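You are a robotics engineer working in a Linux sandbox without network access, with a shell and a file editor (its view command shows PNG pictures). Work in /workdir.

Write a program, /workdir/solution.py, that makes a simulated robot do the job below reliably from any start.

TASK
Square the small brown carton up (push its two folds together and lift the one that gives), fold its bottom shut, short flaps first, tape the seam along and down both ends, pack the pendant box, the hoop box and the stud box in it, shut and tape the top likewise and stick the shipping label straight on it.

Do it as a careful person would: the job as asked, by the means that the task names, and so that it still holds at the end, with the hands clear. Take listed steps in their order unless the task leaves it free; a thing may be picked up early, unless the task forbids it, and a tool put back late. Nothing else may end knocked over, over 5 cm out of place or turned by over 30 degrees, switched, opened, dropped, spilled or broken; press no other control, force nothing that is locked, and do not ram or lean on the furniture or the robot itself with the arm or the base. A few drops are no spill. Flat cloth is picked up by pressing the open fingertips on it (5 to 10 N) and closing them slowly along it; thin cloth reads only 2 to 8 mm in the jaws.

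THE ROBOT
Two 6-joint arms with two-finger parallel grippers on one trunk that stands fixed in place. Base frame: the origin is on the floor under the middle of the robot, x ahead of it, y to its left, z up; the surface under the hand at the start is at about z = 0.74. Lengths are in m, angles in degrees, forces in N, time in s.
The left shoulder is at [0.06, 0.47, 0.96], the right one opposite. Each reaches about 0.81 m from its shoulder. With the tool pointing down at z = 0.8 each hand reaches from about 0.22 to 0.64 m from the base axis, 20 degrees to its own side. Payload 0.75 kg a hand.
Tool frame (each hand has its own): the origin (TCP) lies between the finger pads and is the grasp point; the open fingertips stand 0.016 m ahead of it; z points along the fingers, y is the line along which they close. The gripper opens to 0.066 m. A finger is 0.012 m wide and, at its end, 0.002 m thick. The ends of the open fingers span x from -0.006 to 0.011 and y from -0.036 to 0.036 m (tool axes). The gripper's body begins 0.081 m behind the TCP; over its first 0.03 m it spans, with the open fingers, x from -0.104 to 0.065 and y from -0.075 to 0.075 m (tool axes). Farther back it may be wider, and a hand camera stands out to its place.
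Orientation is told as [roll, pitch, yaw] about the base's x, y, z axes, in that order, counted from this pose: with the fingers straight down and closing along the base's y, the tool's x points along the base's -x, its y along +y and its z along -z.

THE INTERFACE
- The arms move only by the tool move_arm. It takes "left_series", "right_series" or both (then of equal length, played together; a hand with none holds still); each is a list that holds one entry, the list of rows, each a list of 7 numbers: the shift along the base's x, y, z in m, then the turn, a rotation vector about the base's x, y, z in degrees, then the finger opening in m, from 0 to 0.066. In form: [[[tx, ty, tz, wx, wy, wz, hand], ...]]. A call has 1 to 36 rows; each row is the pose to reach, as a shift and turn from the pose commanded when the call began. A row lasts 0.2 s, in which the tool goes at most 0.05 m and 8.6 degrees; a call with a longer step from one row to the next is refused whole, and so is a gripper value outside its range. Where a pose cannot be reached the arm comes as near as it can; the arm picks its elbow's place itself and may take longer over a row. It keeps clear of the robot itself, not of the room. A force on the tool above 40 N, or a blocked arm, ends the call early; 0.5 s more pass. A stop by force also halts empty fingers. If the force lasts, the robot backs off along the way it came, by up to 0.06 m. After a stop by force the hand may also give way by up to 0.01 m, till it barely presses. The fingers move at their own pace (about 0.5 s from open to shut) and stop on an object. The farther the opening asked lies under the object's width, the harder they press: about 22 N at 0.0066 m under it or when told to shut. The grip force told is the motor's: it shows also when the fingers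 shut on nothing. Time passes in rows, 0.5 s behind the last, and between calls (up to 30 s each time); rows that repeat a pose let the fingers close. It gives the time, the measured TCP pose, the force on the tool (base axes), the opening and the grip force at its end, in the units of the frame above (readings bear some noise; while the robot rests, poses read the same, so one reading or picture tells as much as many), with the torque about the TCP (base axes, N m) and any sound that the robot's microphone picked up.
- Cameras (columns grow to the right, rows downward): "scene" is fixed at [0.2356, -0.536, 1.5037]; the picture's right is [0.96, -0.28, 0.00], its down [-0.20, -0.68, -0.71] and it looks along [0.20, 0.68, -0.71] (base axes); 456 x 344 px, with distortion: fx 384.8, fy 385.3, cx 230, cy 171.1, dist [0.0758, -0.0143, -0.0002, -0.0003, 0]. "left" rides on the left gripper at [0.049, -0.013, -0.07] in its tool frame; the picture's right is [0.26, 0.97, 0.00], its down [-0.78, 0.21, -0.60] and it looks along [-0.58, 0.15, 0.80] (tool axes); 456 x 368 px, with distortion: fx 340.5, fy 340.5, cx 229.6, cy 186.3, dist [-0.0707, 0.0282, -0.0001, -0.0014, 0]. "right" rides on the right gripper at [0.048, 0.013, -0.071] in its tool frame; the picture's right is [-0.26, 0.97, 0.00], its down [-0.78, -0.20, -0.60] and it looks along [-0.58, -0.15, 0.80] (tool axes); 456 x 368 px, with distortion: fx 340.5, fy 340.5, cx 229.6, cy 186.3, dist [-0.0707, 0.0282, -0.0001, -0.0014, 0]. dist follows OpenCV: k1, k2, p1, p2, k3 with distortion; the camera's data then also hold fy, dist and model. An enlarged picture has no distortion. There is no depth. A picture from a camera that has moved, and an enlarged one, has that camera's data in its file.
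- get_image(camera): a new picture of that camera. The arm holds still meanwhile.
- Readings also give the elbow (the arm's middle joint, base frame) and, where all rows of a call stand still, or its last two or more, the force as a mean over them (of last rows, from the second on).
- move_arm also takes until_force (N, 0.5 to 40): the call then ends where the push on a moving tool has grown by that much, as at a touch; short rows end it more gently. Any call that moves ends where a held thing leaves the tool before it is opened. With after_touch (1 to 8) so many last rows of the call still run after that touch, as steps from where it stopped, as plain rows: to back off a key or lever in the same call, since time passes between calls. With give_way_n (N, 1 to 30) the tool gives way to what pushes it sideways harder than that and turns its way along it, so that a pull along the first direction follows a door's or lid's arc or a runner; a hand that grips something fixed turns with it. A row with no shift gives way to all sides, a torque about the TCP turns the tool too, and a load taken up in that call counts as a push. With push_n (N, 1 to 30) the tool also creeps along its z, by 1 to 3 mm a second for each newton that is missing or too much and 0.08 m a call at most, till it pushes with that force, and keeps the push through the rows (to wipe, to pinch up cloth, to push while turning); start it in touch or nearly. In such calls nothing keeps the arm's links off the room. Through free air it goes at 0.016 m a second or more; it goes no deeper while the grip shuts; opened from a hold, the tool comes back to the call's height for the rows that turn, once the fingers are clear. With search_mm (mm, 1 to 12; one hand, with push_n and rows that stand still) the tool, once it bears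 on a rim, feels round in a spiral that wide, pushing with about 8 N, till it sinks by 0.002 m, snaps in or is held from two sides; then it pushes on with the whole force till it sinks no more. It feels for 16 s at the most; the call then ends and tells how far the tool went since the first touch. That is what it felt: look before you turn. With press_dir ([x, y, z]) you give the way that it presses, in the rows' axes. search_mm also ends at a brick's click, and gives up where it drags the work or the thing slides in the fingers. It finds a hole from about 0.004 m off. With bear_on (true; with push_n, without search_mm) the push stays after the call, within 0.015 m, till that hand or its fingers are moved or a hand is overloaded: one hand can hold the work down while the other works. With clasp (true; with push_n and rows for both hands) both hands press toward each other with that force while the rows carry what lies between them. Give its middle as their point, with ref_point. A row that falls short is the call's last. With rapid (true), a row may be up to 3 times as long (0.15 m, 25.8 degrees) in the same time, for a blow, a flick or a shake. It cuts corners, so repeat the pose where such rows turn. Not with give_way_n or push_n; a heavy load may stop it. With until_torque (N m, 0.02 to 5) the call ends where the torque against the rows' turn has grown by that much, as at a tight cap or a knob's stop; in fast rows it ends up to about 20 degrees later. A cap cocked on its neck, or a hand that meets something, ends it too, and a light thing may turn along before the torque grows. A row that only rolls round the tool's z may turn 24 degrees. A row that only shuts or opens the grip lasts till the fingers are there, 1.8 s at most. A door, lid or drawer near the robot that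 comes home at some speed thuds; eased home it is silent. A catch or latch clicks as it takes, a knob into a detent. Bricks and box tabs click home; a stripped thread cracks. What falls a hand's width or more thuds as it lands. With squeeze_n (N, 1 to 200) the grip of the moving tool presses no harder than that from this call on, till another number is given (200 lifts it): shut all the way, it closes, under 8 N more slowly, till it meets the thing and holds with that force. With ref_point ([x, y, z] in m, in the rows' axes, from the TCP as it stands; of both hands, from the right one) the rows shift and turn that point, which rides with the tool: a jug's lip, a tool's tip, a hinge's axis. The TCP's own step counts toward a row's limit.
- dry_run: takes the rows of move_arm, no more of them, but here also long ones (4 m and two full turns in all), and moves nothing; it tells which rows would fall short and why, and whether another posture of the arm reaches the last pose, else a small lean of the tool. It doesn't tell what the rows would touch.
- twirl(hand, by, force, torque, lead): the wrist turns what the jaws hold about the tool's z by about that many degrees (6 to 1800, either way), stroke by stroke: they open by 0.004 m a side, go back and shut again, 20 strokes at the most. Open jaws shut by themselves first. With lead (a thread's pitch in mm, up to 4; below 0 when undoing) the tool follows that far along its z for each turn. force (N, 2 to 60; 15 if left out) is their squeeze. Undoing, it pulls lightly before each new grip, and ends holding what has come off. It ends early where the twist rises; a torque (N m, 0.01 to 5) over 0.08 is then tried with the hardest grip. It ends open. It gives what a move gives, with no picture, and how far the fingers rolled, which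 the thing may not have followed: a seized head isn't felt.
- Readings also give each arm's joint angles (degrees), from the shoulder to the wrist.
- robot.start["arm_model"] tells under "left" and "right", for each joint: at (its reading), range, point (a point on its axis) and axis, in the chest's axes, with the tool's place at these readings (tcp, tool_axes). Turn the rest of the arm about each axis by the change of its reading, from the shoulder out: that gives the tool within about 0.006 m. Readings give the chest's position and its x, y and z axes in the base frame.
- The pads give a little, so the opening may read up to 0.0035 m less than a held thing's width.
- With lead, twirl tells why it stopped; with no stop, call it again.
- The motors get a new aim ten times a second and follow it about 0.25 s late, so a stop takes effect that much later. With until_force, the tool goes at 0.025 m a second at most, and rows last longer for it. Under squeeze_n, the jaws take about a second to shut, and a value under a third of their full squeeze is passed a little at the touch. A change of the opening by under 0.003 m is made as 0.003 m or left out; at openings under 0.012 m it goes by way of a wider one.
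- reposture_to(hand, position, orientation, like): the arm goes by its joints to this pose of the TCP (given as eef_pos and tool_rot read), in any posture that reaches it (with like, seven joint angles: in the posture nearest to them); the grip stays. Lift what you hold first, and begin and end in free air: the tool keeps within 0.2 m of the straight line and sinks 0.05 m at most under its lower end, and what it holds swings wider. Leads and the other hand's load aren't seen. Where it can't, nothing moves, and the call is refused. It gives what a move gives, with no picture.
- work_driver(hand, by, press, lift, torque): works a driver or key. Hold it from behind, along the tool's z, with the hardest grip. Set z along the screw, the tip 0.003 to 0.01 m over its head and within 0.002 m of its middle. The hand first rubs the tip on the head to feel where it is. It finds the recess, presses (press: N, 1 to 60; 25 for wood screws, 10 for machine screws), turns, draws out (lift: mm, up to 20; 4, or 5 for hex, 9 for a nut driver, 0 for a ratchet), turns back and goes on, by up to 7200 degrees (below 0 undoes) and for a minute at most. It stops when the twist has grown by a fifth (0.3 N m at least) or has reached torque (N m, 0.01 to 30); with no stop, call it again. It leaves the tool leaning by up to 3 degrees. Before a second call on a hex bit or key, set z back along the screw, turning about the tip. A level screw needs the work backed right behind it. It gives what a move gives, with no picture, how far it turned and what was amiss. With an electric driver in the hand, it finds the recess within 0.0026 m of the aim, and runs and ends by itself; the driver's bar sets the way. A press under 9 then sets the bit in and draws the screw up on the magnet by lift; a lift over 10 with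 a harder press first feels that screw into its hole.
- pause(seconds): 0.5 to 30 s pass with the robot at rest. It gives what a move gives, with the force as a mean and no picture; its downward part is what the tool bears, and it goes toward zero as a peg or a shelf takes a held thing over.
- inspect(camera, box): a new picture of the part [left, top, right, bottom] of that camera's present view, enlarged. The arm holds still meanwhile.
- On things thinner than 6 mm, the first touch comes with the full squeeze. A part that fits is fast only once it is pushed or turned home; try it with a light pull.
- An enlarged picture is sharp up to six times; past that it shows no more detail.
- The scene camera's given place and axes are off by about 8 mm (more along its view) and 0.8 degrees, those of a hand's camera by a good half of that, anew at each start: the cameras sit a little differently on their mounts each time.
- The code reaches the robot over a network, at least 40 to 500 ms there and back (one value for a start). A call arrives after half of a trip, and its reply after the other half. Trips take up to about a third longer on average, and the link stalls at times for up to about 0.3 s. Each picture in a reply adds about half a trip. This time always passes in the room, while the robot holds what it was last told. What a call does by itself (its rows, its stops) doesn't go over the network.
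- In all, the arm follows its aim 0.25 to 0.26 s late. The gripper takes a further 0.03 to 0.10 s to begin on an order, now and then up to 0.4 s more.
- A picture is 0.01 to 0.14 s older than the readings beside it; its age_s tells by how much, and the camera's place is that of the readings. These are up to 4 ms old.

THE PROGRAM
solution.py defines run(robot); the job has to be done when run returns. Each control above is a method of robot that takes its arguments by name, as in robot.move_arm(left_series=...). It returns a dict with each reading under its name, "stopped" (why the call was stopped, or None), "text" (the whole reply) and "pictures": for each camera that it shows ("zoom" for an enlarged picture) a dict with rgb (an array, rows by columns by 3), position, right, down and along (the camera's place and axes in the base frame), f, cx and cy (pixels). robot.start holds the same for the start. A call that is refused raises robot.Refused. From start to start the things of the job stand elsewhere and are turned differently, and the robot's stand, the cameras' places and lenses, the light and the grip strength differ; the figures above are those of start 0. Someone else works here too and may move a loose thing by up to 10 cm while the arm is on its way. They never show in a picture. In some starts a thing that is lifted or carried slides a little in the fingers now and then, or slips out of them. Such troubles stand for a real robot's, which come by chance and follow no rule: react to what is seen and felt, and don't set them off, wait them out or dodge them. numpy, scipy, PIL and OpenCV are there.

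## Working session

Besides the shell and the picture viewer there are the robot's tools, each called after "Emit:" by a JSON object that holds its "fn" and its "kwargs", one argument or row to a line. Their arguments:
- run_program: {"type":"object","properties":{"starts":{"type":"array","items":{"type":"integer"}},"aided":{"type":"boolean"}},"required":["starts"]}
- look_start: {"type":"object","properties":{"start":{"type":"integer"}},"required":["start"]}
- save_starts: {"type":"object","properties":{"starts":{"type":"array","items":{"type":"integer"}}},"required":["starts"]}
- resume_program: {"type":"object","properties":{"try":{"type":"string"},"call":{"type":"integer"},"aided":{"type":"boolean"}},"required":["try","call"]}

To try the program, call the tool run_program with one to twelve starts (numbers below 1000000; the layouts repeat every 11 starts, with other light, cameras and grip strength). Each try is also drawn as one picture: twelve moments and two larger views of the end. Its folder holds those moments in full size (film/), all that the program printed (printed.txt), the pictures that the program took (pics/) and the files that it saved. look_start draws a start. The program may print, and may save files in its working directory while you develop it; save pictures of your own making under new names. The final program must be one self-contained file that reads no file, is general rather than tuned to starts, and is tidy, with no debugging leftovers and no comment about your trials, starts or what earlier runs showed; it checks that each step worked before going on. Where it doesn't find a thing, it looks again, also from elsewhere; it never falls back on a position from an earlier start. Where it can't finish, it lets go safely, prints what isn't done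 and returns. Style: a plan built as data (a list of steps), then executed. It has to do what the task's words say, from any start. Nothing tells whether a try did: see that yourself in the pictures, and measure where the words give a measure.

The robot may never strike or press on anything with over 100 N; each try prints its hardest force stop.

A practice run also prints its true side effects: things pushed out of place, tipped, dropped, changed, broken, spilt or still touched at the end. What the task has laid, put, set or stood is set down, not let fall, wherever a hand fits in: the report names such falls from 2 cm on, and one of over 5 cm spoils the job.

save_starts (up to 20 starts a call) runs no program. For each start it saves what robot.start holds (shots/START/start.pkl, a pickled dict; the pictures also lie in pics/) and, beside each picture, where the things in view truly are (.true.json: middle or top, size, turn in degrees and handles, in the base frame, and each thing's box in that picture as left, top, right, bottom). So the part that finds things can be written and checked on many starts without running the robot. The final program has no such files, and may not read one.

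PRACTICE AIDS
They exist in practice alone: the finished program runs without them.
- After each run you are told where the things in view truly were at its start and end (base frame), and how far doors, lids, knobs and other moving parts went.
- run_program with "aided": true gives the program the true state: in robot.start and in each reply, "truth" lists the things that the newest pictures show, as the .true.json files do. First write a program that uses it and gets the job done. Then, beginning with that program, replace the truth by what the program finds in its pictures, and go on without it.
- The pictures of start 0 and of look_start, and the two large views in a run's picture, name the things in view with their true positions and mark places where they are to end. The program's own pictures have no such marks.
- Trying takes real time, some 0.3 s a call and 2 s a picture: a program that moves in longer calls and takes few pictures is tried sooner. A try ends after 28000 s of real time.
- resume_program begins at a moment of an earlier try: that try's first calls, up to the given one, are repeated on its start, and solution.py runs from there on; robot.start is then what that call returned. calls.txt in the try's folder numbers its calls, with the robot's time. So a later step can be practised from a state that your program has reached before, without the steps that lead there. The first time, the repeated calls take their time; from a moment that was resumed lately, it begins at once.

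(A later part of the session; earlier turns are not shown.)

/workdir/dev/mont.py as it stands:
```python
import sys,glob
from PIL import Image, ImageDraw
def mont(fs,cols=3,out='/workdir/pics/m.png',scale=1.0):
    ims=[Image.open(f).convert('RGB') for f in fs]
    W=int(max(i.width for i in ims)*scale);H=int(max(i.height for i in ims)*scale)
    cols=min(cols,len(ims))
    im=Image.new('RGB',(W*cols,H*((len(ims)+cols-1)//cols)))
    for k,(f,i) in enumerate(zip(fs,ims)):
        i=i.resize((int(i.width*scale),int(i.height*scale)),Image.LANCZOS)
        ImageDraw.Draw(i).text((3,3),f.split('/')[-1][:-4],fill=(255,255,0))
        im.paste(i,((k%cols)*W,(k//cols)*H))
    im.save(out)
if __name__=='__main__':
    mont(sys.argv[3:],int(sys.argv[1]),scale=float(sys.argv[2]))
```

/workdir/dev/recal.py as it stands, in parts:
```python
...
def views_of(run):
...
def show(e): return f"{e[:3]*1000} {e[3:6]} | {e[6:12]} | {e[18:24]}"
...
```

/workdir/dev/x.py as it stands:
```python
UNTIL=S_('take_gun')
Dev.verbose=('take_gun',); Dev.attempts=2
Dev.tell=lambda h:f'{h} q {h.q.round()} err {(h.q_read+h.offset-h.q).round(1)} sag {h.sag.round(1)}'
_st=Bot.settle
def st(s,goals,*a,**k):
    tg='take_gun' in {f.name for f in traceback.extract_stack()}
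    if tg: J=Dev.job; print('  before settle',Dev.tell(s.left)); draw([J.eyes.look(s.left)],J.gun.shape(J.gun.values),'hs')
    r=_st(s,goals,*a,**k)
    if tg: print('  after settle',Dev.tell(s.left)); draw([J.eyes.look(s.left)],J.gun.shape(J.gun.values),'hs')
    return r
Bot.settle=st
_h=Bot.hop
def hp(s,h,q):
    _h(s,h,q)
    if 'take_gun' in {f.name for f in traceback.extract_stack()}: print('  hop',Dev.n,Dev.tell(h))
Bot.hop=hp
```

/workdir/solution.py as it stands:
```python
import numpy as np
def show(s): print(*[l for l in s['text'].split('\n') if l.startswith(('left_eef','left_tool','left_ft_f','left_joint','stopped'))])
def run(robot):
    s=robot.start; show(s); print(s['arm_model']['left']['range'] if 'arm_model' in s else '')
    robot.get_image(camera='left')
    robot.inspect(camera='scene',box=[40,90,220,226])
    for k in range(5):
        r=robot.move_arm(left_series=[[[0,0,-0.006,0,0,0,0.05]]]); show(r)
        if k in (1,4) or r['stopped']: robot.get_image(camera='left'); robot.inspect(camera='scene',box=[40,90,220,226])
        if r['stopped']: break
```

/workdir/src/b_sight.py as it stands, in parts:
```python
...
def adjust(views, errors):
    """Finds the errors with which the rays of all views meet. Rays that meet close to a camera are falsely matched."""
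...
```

```bash
cd /workdir && cp dev/src_170/d_things.py dev/src_170/e_job.py src/ && diff -r dev/src_170 src; echo "UNTIL=99" > dev/x.py; dev/build.sh; python3 dev/recal.py 2>/dev/null; cat > /tmp/t.py <<'EOF'
import sys; sys.argv=sys.argv[:1]
__name__='x'; exec(open('/workdir/dev/recal.py').read())
V=views_of('170_start1088'); print(show(adjust(V,np.zeros(len(ERRORS)))))
EOF
python3 /tmp/t.py; python3 dev/fake.py 10 | tail -3
```

```text
diff -r dev/src_170/b_sight.py src/b_sight.py
132c132
<     """For all spots seen three times or more: the view, the spot's number and the ray."""
---
>     """For all spots seen three times or more, twice of them by a hand: the view, the spot's number and the ray."""
141c141,142
<     keep &= np.bincount(spot, keep)[spot] >= 3
---
>     by_hand = np.array([v.hand is not None for v in views])[view]
>     keep &= ((np.bincount(spot, keep) >= 3) & (np.bincount(spot, keep & by_hand) >= 2))[spot]
146c147
<     """Finds the errors with which the rays of all views meet. Also gives the spots and the well matched sightings."""
---
>     """Finds the errors with which the rays of all views meet. Rays that meet close to a camera are falsely matched."""
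163c164
<         return np.r_[(miss * np.sqrt(weight)[:, None]).ravel() / scale, (points[lids, 2] - LID) / 0.002]
---
>         return np.r_[(miss * np.sqrt(weight)[:, None])[sound[spot]].ravel() / scale, (points[lids, 2] - LID) / 0.002]
165a167
>     eyes, nearest = np.array([v.told[0] for v in views])[view], np.array([0.1 if v.hand else 0.45 for v in views])[view]
167c169
<         miss, points = misses(errors, weight)
---
>         miss = misses(errors, weight)[0]
169a172,173
>         miss, points = misses(errors, weight)
>         sound = gather @ (norm(points[spot] - eyes) < nearest) == 0
176,178c180,182
<     miss, points = misses(errors, weight)
<     good = norm(miss) < 1.5
<     return errors, points[np.bincount(spot, good) >= 3], np.bincount(view[good], minlength=len(views))
---
>     for v in views:
>         v.place(errors)
>     return errors
203c207
<         self.errors, points, counts = adjust(views, self.errors)
---
>         self.errors = adjust(views, self.errors)
208d211
<         return points, counts
diff -r dev/src_170/i_tape.py src/i_tape.py
32c32
<         return [(arch[0][0] + 0.06 * UP, axes, 0.05), *arch, (arch[-1][0] + 0.03 * UP, axes)]
---
>         return [(arch[0][0] + 0.06 * UP, axes, 0.06), *arch, (arch[-1][0] + 0.03 * UP, axes)]
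2432 solution.py
[9.51 0.21 6.91] [ 0.32 -0.06  0.76] | [ 0.9   0.04 -0.26 -3.29  1.15  2.05] | [ 0.62  0.4  -0.47 -0.52 -0.18  2.19]
   place_for_label {'both:35 l tape gun': 2, 'both:35 l table': 1}
END t 0
   calls 684 rows 1870 pics 124 48s
```

```bash
cd /workdir && cp solution.py dev/solution_176.py && rm -rf dev/src_176 && cp -r src dev/src_176; df -h /workdir | tail -1
```

```text
/dev/vda        252G  9.8G   72G  13% /
```

Emit:
{"fn": "run_program", "kwargs": {
  "starts": [1092,1093,1094,1098,1099,1100]
}}

```text
start 1092: the program ran to its end; ended at 1601 s after 924 calls; force stops 0; side effects: none; picture: runs/176_start1092/film.png
truly, at the start (base frame, m): pendant box middle [0.304, -0.074, 0.757], turned 21.0 degrees; small brown carton inside top [0.486, 0.291, 0.819], turned -127.0 degrees; hoop box middle [0.433, -0.074, 0.757], turned -76.0 degrees; stud box middle [0.525, -0.069, 0.757], turned 97.0 degrees; shipping label middle [0.609, -0.041, 0.815], turned -96.0 degrees; small brown carton back bottom flap middle [0.36, 0.198, 0.751], turned to 0.0 degrees (shut 90.0, open 0.0); small brown carton front bottom flap middle [0.45, 0.317, 0.742], turned to -0.0 degrees (shut 90.0, open 0.0); small brown carton back wall middle [0.427, 0.147, 0.751], turned to 178.0 degrees (shut 90.0, open 0.0); small brown carton left bottom flap middle [0.468, 0.335, 0.748], turned to 0.0 degrees (shut 90.0, open 0.0); small brown carton right wall middle [0.412, 0.127, 0.744], turned to 2.0 degrees (shut 90.0, open 0.0); small brown carton left wall middle [0.532, 0.287, 0.748], turned to 2.0 degrees (shut 90.0, open 0.0); small brown carton back top flap middle [0.494, 0.097, 0.751], turned to 0.0 degrees (shut 90.0, open 0.0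); small brown carton right top flap middle [0.476, 0.079, 0.744], turned to -0.0 degrees (shut 90.0, open 0.0); small brown carton left top flap middle [0.596, 0.239, 0.748], turned to 0.0 degrees (shut 90.0, open 0.0); small brown carton front top flap middle [0.584, 0.217, 0.742], turned to -0.0 degrees (shut 90.0, open 0.0); red tape gun middle [0.454, 0.504, 0.769], turned 10.0 degrees
truly, at the end (base frame, m): small brown carton middle [0.472, 0.109, 0.787], turned -101.0 degrees; shipping label middle [0.359, 0.129, 0.835], turned -8.0 degrees; red tape gun middle [0.455, 0.51, 0.769], turned 15.0 degrees; small brown carton left wall middle [0.416, 0.223, 0.787], turned to 89.5 degrees (shut 90.0, open 0.0); small brown carton left top flap middle [0.409, 0.185, 0.829], turned to 89.8 degrees (shut 90.0, open 0.0); small brown carton back top flap middle [0.358, 0.129, 0.833], turned to 90.2 degrees (shut 90.0, open 0.0); small brown carton back wall middle [0.321, 0.137, 0.787], turned to 90.5 degrees (shut 90.0, open 0.0); small brown carton front top flap middle [0.434, 0.116, 0.833], turned to 90.1 degrees (shut 90.0, open 0.0)
truly, parts that move: small brown carton back bottom flap turns from 90 (shut) to 0 (open) degrees: 0 at the start, -0.5 to 90.4 on the way, 90 at the end; small brown carton front bottom flap turns from 90 (shut) to 0 (open) degrees: -0 at the start, -0.9 to 90.3 on the way, 90 at the end; small brown carton back wall turns from 90 (shut) to 0 (open) degrees: 178 at the start, 45 to 178 on the way, 90.5 at the end; small brown carton left bottom flap turns from 90 (shut) to 0 (open) degrees: 0 at the start, 0 to 95.8 on the way, 89.7 at the end; small brown carton right wall turns from 90 (shut) to 0 (open) degrees: 2 at the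 start, 2 to 135 on the way, 89.5 at the end; small brown carton left wall turns from 90 (shut) to 0 (open) degrees: 2 at the start, 2 to 135 on the way, 89.5 at the end; small brown carton back top flap turns from 90 (shut) to 0 (open) degrees: 0 at the start, -1.5 to 90.3 on the way, 90.2 at the end; small brown carton right top flap turns from 90 (shut) to 0 (open) degrees: -0 at the start, -0 to 95.1 on the way, 89.8 at the end
run_tape: no tape comes off the roll

start 1093: the program ran to its end; ended at 1585 s after 893 calls; force stops 0; side effects: none; picture: runs/176_start1093/film.png
truly, at the start (base frame, m): pendant box middle [0.44, 0.081, 0.757], turned 13.0 degrees; small brown carton inside top [0.391, 0.392, 0.818], turned -127.0 degrees; hoop box middle [0.287, -0.03, 0.757], turned 49.0 degrees; stud box middle [0.482, -0.109, 0.757], turned 145.0 degrees; shipping label middle [0.594, 0.053, 0.815], turned -101.0 degrees; small brown carton left bottom flap middle [0.374, 0.436, 0.748], turned to 0.0 degrees (shut 90.0, open 0.0); small brown carton front bottom flap middle [0.356, 0.418, 0.742], turned to 0.0 degrees (shut 90.0, open 0.0); small brown carton left wall middle [0.438, 0.388, 0.748], turned to 2.0 degrees (shut 90.0, open 0.0); small brown carton back bottom flap middle [0.266, 0.298, 0.751], turned to 0.0 degrees (shut 90.0, open 0.0); small brown carton back wall middle [0.334, 0.248, 0.751], turned to 178.0 degrees (shut 90.0, open 0.0); small brown carton right wall middle [0.318, 0.228, 0.744], turned to 2.0 degrees (shut 90.0, open 0.0); small brown carton left top flap middle [0.502, 0.341, 0.748], turned to 0.0 degrees (shut 90.0, open 0.0); small brown carton front top flap middle [0.49, 0.318, 0.742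], turned to 0.0 degrees (shut 90.0, open 0.0); small brown carton back top flap middle [0.401, 0.198, 0.751], turned to 0.0 degrees (shut 90.0, open 0.0); small brown carton right top flap middle [0.383, 0.18, 0.744], turned to -0.0 degrees (shut 90.0, open 0.0); red tape gun middle [0.404, 0.604, 0.769], turned 10.0 degrees
truly, at the end (base frame, m): small brown carton middle [0.48, -0.087, 0.787], turned -90.0 degrees; shipping label middle [0.363, -0.086, 0.835], turned 179.0 degrees; red tape gun middle [0.407, 0.6, 0.769], turned 6.0 degrees
truly, parts that move: small brown carton left bottom flap turns from 90 (shut) to 0 (open) degrees: 0 at the start, 0 to 97.7 on the way, 89.7 at the end; small brown carton front bottom flap turns from 90 (shut) to 0 (open) degrees: 0 at the start, -0.5 to 90.3 on the way, 90 at the end; small brown carton left wall turns from 90 (shut) to 0 (open) degrees: 2 at the start, 2 to 135 on the way, 89.7 at the end; small brown carton back bottom flap turns from 90 (shut) to 0 (open) degrees: 0 at the start, -1.5 to 90.3 on the way, 90 at the end; small brown carton back wall turns from 90 (shut) to 0 (open) degrees: 178 at the start, 45 to 178 on the way, 90.3 at the end; small brown carton right wall turns from 90 (shut) to 0 (open) degrees: 2 at the start, 2 to 135 on the way, 89.7 at the end; small brown carton left top flap turns from 90 (shut) to 0 (open) degrees: 0 at the start, 0 to 93.8 on the way, 90 at the end; small brown carton front top flap turns from 90 (shut) to 0 (open) degrees: 0 at the start, -0.4 to 90.3 on the way, 90.1 at the end

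start 1094: the program ran to its end; ended at 1420 s after 889 calls; force stops 0; side effects: none; picture: runs/176_start1094/film.png
truly, at the start (base frame, m): pendant box middle [0.284, -0.09, 0.757], turned -120.0 degrees; small brown carton inside top [0.28, 0.275, 0.818], turned -90.0 degrees; hoop box middle [0.411, -0.108, 0.757], turned -144.0 degrees; stud box middle [0.503, 0.13, 0.757], turned 129.0 degrees; shipping label middle [0.513, -0.05, 0.815], turned -90.0 degrees; small brown carton left top flap middle [0.4, 0.3, 0.748], turned to 0.0 degrees (shut 90.0, open 0.0); red tape gun middle [0.354, 0.504, 0.769], turned 10.0 degrees; small brown carton front top flap middle [0.404, 0.275, 0.742], turned to 0.0 degrees (shut 90.0, open 0.0); small brown carton left wall middle [0.32, 0.3, 0.748], turned to 2.0 degrees (shut 90.0, open 0.0); label feeder middle [0.551, -0.05, 0.777], turned -90.0 degrees; small brown carton right top flap middle [0.4, 0.1, 0.744], turned to -0.0 degrees (shut 90.0, open 0.0); small brown carton back wall middle [0.32, 0.125, 0.751], turned to 178.0 degrees (shut 90.0, open 0.0); small brown carton left bottom flap middle [0.24, 0.3, 0.748], turned to 0.0 degrees (shut 90.0, open 0.0); small brown carton back top flap middle [0.404, 0.125, 0.751], turned to 0.0 degrees (shut 90.0, open 0.0); leaflet middle [0.689, 0.28, 0.873], turned -90.0 degrees; small brown carton front bottom flap middle [0.236, 0.275, 0.742], turned to 0.0 degrees (shut 90.0, open 0.0)
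truly, at the end (base frame, m): small brown carton middle [0.477, 0.108, 0.787], turned -100.0 degrees; shipping label middle [0.366, 0.129, 0.835], turned -11.0 degrees; red tape gun middle [0.361, 0.506, 0.769], turned 15.0 degrees; small brown carton left wall middle [0.419, 0.222, 0.787], turned to 89.5 degrees (shut 90.0, open 0.0); small brown carton left top flap middle [0.412, 0.184, 0.829], turned to 90.0 degrees (shut 90.0, open 0.0); hook bar middle [0.447, -0.52, 0.748], turned -90.0 degrees; small brown carton back top flap middle [0.363, 0.128, 0.833], turned to 90.3 degrees (shut 90.0, open 0.0); small brown carton back wall middle [0.325, 0.134, 0.787], turned to 90.5 degrees (shut 90.0, open 0.0); small brown carton front top flap middle [0.439, 0.115, 0.833], turned to 90.2 degrees (shut 90.0, open 0.0)
truly, parts that move: small brown carton left top flap turns from 90 (shut) to 0 (open) degrees: 0 at the start, 0 to 96.8 on the way, 90 at the end; small brown carton front top flap turns from 90 (shut) to 0 (open) degrees: 0 at the start, -2.1 to 90.3 on the way, 90.2 at the end; small brown carton left wall turns from 90 (shut) to 0 (open) degrees: 2 at the start, 2 to 135 on the way, 89.5 at the end; small brown carton right top flap turns from 90 (shut) to 0 (open) degrees: -0 at the start, -0 to 96.8 on the way, 90 at the end; small brown carton back wall turns from 90 (shut) to 0 (open) degrees: 178 at the start, 45 to 178 on the way, 90.5 at the end; small brown carton left bottom flap turns from 90 (shut) to 0 (open) degrees: 0 at the start, 0 to 94.2 on the way, 89.7 at the end; small brown carton back top flap turns from 90 (shut) to 0 (open) degrees: 0 at the start, -0.5 to 90.3 on the way, 90.3 at the end; small brown carton front bottom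 flap turns from 90 (shut) to 0 (open) degrees: 0 at the start, 0 to 90.3 on the way, 90 at the end
pack: stopped in row 1 (right hand): the held thing left the tool; the commanded pose is now the measured one

start 1098: the program ran to its end; ended at 1370 s after 896 calls; force stops 0; side effects: none; picture: runs/176_start1098/film.png
truly, at the start (base frame, m): pendant box middle [0.392, 0.043, 0.757], turned -158.0 degrees; small brown carton inside top [0.349, 0.346, 0.819], turned -92.0 degrees; hoop box middle [0.362, -0.093, 0.757], turned 152.0 degrees; stud box middle [0.539, -0.011, 0.757], turned 48.0 degrees; shipping label middle [0.658, 0.084, 0.815], turned -90.0 degrees; small brown carton left wall middle [0.389, 0.37, 0.748], turned to 2.0 degrees (shut 90.0, open 0.0); small brown carton left bottom flap middle [0.31, 0.372, 0.748], turned to 0.0 degrees (shut 90.0, open 0.0); small brown carton front bottom flap middle [0.305, 0.347, 0.742], turned to -0.0 degrees (shut 90.0, open 0.0); small brown carton left top flap middle [0.469, 0.368, 0.748], turned to 0.0 degrees (shut 90.0, open 0.0); small brown carton back wall middle [0.385, 0.195, 0.751], turned to 178.0 degrees (shut 90.0, open 0.0); small brown carton back bottom flap middle [0.301, 0.197, 0.751], turned to 0.0 degrees (shut 90.0, open 0.0); small brown carton front top flap middle [0.473, 0.342, 0.742], turned to -0.0 degrees (shut 90.0, open 0.0); small brown carton right bottom flap middle [0.304, 0.172, 0.744], turned to -0.0 degrees (shut 90.0, open 0.0); small brown carton right wall middle [0.384, 0.169, 0.744], turned to 2.0 degrees (shut 90.0, open 0.0); small brown carton back top flap middle [0.469, 0.193, 0.751], turned to 0.0 degrees (shut 90.0, open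 0.0); small brown carton right top flap middle [0.464, 0.168, 0.744], turned to -0.0 degrees (shut 90.0, open 0.0)
truly, at the end (base frame, m): small brown carton middle [0.407, -0.059, 0.787], turned -90.0 degrees; shipping label middle [0.293, -0.059, 0.835], turned 180.0 degrees; red tape gun middle [0.462, 0.596, 0.769], turned 5.0 degrees
truly, parts that move: small brown carton left wall turns from 90 (shut) to 0 (open) degrees: 2 at the start, 2 to 135 on the way, 89.7 at the end; small brown carton left bottom flap turns from 90 (shut) to 0 (open) degrees: 0 at the start, 0 to 93.3 on the way, 89.7 at the end; small brown carton front bottom flap turns from 90 (shut) to 0 (open) degrees: -0 at the start, -1.3 to 90.3 on the way, 90 at the end; small brown carton left top flap turns from 90 (shut) to 0 (open) degrees: 0 at the start, 0 to 94.5 on the way, 89.9 at the end; small brown carton back wall turns from 90 (shut) to 0 (open) degrees: 178 at the start, 45 to 178 on the way, 90.3 at the end; small brown carton back bottom flap turns from 90 (shut) to 0 (open) degrees: 0 at the start, -0.5 to 90.3 on the way, 90 at the end; small brown carton front top flap turns from 90 (shut) to 0 (open) degrees: -0 at the start, -2.6 to 90.3 on the way, 90.1 at the end; small brown carton right bottom flap turns from 90 (shut) to 0 (open) degrees: -0 at the start, -0 to 93.7 on the way, 89.7 at the end

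start 1099: the program ran to its end; ended at 1393 s after 879 calls; force stops 0; side effects: none; picture: runs/176_start1099/film.png
truly, at the start (base frame, m): pendant box middle [0.347, 0.066, 0.757], turned 19.0 degrees; small brown carton inside top [0.286, 0.181, 0.819], turned 8.0 degrees; hoop box middle [0.242, -0.11, 0.757], turned -96.0 degrees; stud box middle [0.395, -0.042, 0.757], turned -25.0 degrees; shipping label middle [0.57, -0.018, 0.815], turned -106.0 degrees; small brown carton back top flap middle [0.416, 0.324, 0.751], turned to 0.0 degrees (shut 90.0, open 0.0); small brown carton back wall middle [0.428, 0.241, 0.751], turned to 178.0 degrees (shut 90.0, open 0.0); small brown carton front top flap middle [0.268, 0.303, 0.742], turned to -0.0 degrees (shut 90.0, open 0.0); small brown carton left top flap middle [0.244, 0.295, 0.748], turned to 0.0 degrees (shut 90.0, open 0.0); small brown carton front bottom flap middle [0.292, 0.137, 0.742], turned to -0.0 degrees (shut 90.0, open 0.0); small brown carton left bottom flap middle [0.266, 0.137, 0.748], turned to 0.0 degrees (shut 90.0, open 0.0); small brown carton left wall middle [0.255, 0.216, 0.748], turned to 2.0 degrees (shut 90.0, open 0.0); small brown carton back bottom flap middle [0.44, 0.159, 0.751], turned to 0.0 degrees (shut 90.0, open 0.0); label feeder middle [0.607, -0.029, 0.777], turned -106.0 degrees; red tape gun middle [0.354, 0.504, 0.769], turned 10.0 degrees; black fan pendant middle [0.455, -0.315, 0.77], turned -90.0 degrees
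truly, at the end (base frame, m): small brown carton middle [0.45, -0.152, 0.787], turned -91.0 degrees; shipping label middle [0.335, -0.15, 0.835], turned 179.0 degrees; red tape gun middle [0.355, 0.506, 0.769], turned 15.0 degrees; hook bar middle [0.447, -0.52, 0.748], turned -90.0 degrees
truly, parts that move: small brown carton back top flap turns from 90 (shut) to 0 (open) degrees: 0 at the start, -2 to 90.3 on the way, 90.2 at the end; small brown carton back wall turns from 90 (shut) to 0 (open) degrees: 178 at the start, 45 to 178 on the way, 90.3 at the end; small brown carton front top flap turns from 90 (shut) to 0 (open) degrees: -0 at the start, -1.7 to 90.3 on the way, 90.1 at the end; small brown carton left top flap turns from 90 (shut) to 0 (open) degrees: 0 at the start, 0 to 95 on the way, 89.9 at the end; small brown carton front bottom flap turns from 90 (shut) to 0 (open) degrees: -0 at the start, -0 to 90.3 on the way, 90 at the end; small brown carton left bottom flap turns from 90 (shut) to 0 (open) degrees: 0 at the start, 0 to 95.9 on the way, 89.7 at the end; small brown carton left wall turns from 90 (shut) to 0 (open) degrees: 2 at the start, 2 to 135 on the way, 89.7 at the end; small brown carton back bottom flap turns from 90 (shut) to 0 (open) degrees: 0 at the start, 0 to 90.3 on the way, 90 at the end

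start 1100: the program ran to its end; ended at 1356 s after 836 calls; force stops 0; side effects: none; picture: runs/176_start1100/film.png
truly, at the start (base frame, m): pendant box middle [0.341, -0.163, 0.757], turned 95.0 degrees; small brown carton inside top [0.482, 0.287, 0.818], turned -123.0 degrees; hoop box middle [0.337, -0.034, 0.757], turned -151.0 degrees; stud box middle [0.439, -0.151, 0.757], turned 72.0 degrees; shipping label middle [0.536, -0.062, 0.815], turned -85.0 degrees; small brown carton back bottom flap middle [0.364, 0.185, 0.751], turned to 0.0 degrees (shut 90.0, open 0.0); small brown carton back wall middle [0.434, 0.14, 0.751], turned to 178.0 degrees (shut 90.0, open 0.0); small brown carton right wall middle [0.421, 0.119, 0.744], turned to 2.0 degrees (shut 90.0, open 0.0); small brown carton front bottom flap middle [0.445, 0.311, 0.742], turned to 0.0 degrees (shut 90.0, open 0.0); small brown carton left bottom flap middle [0.462, 0.33, 0.748], turned to 0.0 degrees (shut 90.0, open 0.0); small brown carton back top flap middle [0.505, 0.095, 0.751], turned to 0.0 degrees (shut 90.0, open 0.0); small brown carton left wall middle [0.529, 0.287, 0.748], turned to 2.0 degrees (shut 90.0, open 0.0); small brown carton right top flap middle [0.488, 0.075, 0.744], turned to -0.0 degrees (shut 90.0, open 0.0); label feeder middle [0.574, -0.058, 0.777], turned -85.0 degrees; small brown carton front top flap middle [0.586, 0.221, 0.742], turned to 0.0 degrees (shut 90.0, open 0.0); small brown carton left top flap middle [0.596, 0.244, 0.748], turned to 0.0 degrees (shut 90.0, open 0.0)
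truly, at the end (base frame, m): shipping label middle [0.345, 0.126, 0.835], turned -10.0 degrees; red tape gun middle [0.466, 0.509, 0.769], turned 17.0 degrees; small brown carton left wall middle [0.402, 0.22, 0.787], turned to 89.6 degrees (shut 90.0, open 0.0); small brown carton left top flap middle [0.395, 0.182, 0.829], turned to 90.0 degrees (shut 90.0, open 0.0); small brown carton back top flap middle [0.346, 0.126, 0.833], turned to 90.3 degrees (shut 90.0, open 0.0); small brown carton back wall middle [0.308, 0.133, 0.787], turned to 90.4 degrees (shut 90.0, open 0.0); small brown carton front top flap middle [0.422, 0.113, 0.833], turned to 90.2 degrees (shut 90.0, open 0.0)
truly, parts that move: small brown carton back bottom flap turns from 90 (shut) to 0 (open) degrees: 0 at the start, -0.3 to 90.3 on the way, 90 at the end; small brown carton back wall turns from 90 (shut) to 0 (open) degrees: 178 at the start, 45 to 178 on the way, 90.4 at the end; small brown carton right wall turns from 90 (shut) to 0 (open) degrees: 2 at the start, 2 to 135 on the way, 89.6 at the end; small brown carton front bottom flap turns from 90 (shut) to 0 (open) degrees: 0 at the start, -1 to 90.3 on the way, 90 at the end; small brown carton left bottom flap turns from 90 (shut) to 0 (open) degrees: 0 at the start, 0 to 96.8 on the way, 89.7 at the end; small brown carton back top flap turns from 90 (shut) to 0 (open) degrees: 0 at the start, -0.6 to 90.3 on the way, 90.3 at the end; small brown carton left wall turns from 90 (shut) to 0 (open) degrees: 2 at the start, 2 to 135 on the way, 89.6 at the end; small brown carton right top flap turns from 90 (shut) to 0 (open) degrees: -0 at the start, -0 to 96.7 on the way, 90 at the end
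```

```bash
cd /workdir; python3 dev/judge.py '176_*'
```

```text
(no output)
```

View /workdir/pics/m.png

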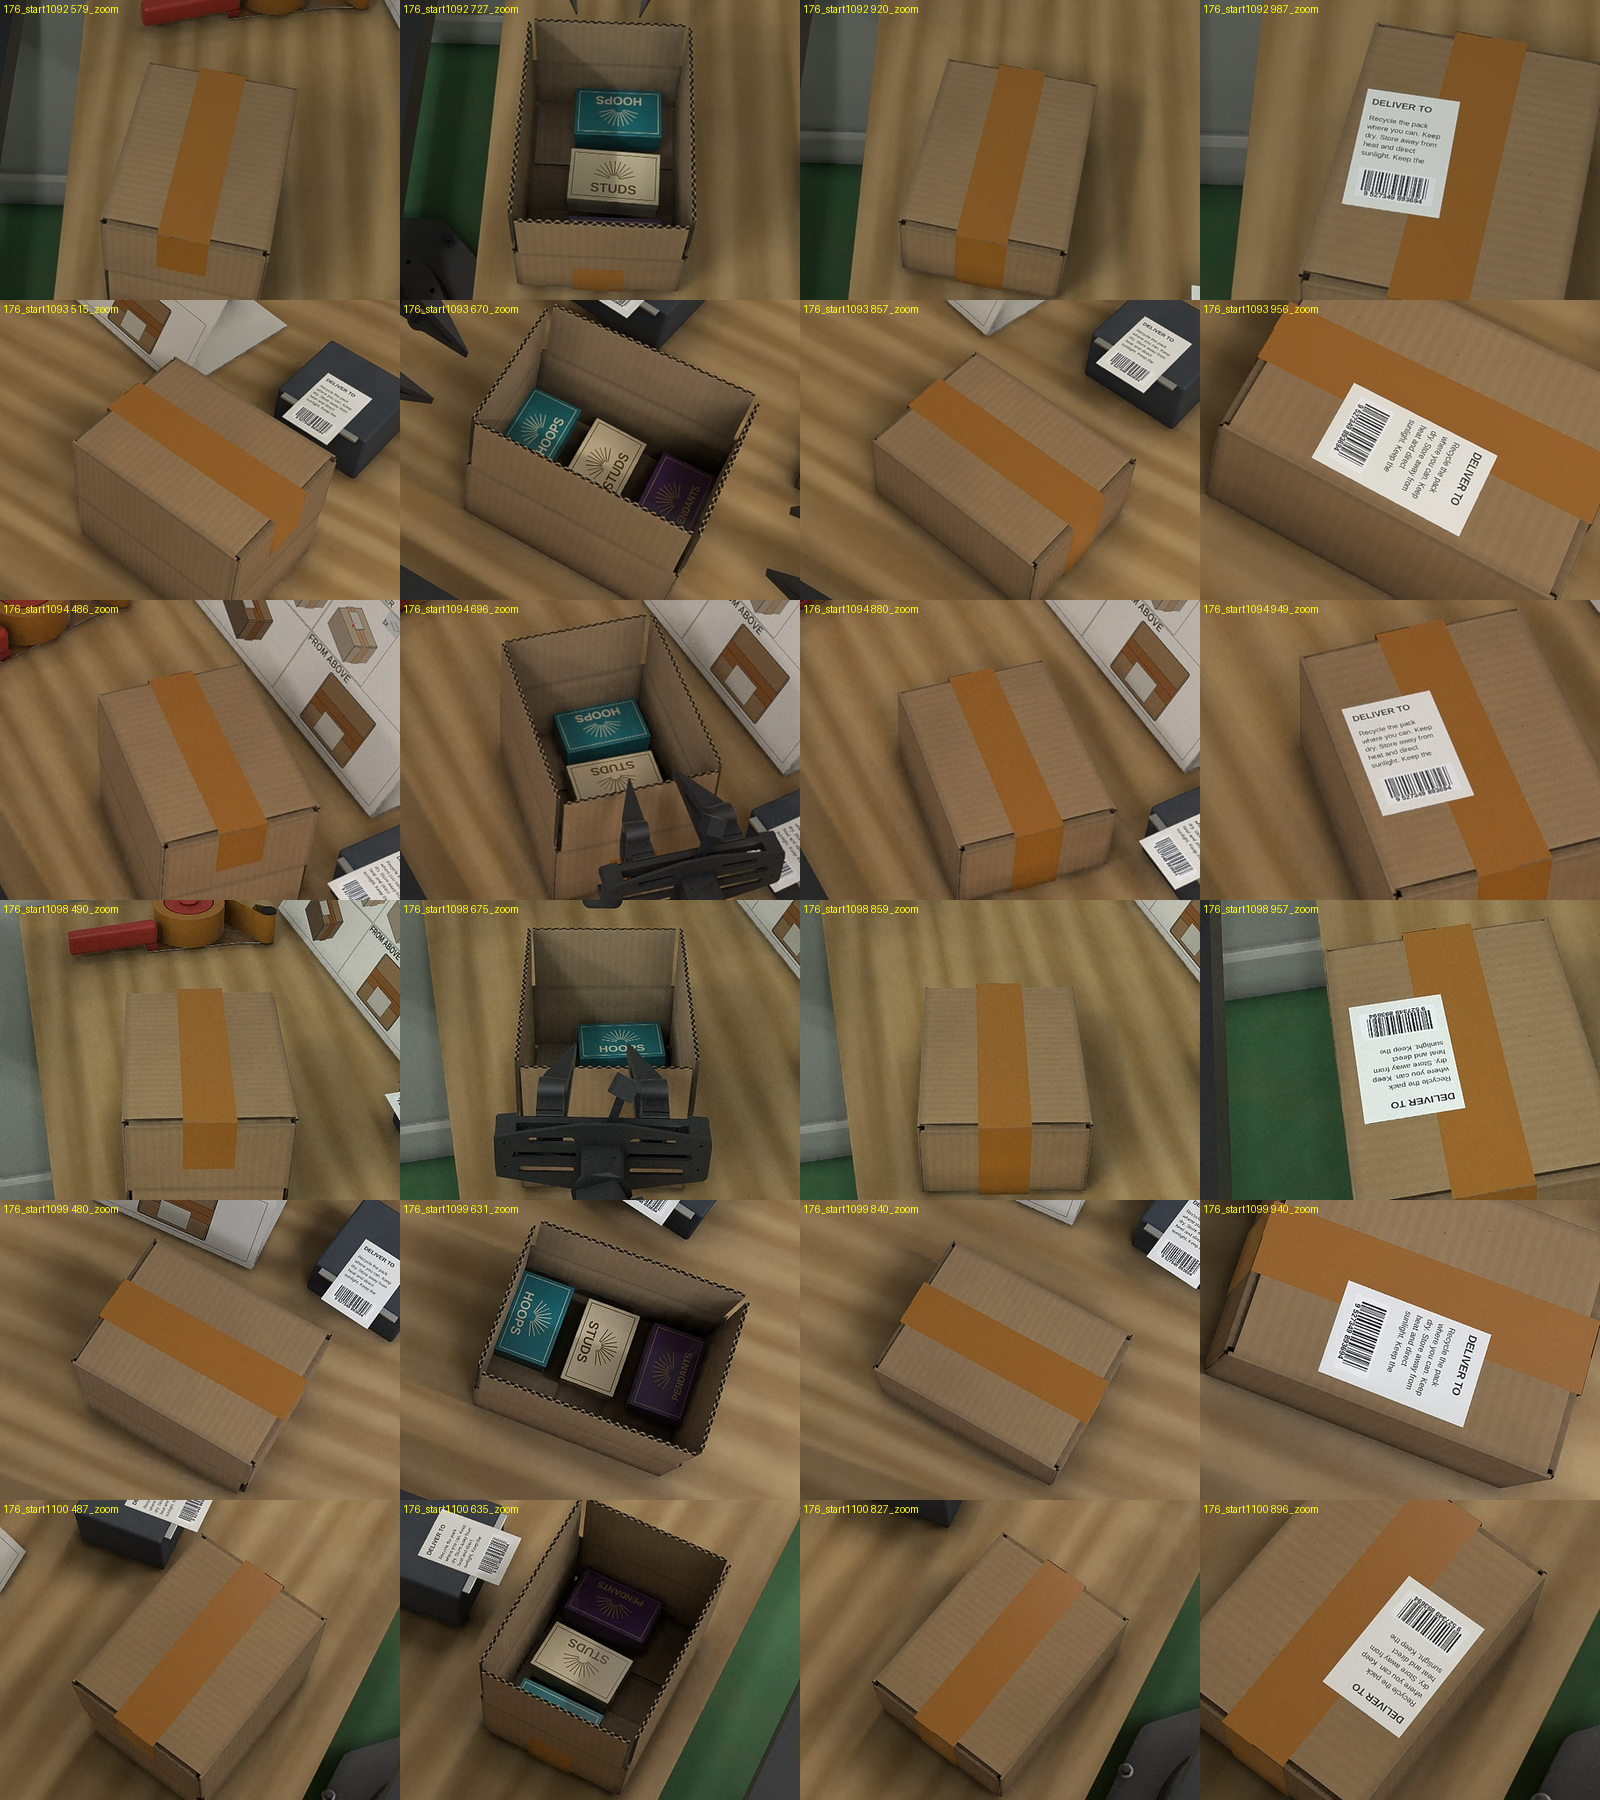

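```bash
cd /workdir && python3 dev/mont.py 7 0.48 $(ls runs/176_start1094/pics/*.png | awk -F'[/_]' '$5>535 && $5<720') $(ls runs/176_start1098/pics/*.png | awk -F'[/_]' '$5>610 && $5<700')
```

```text
(no output)
```

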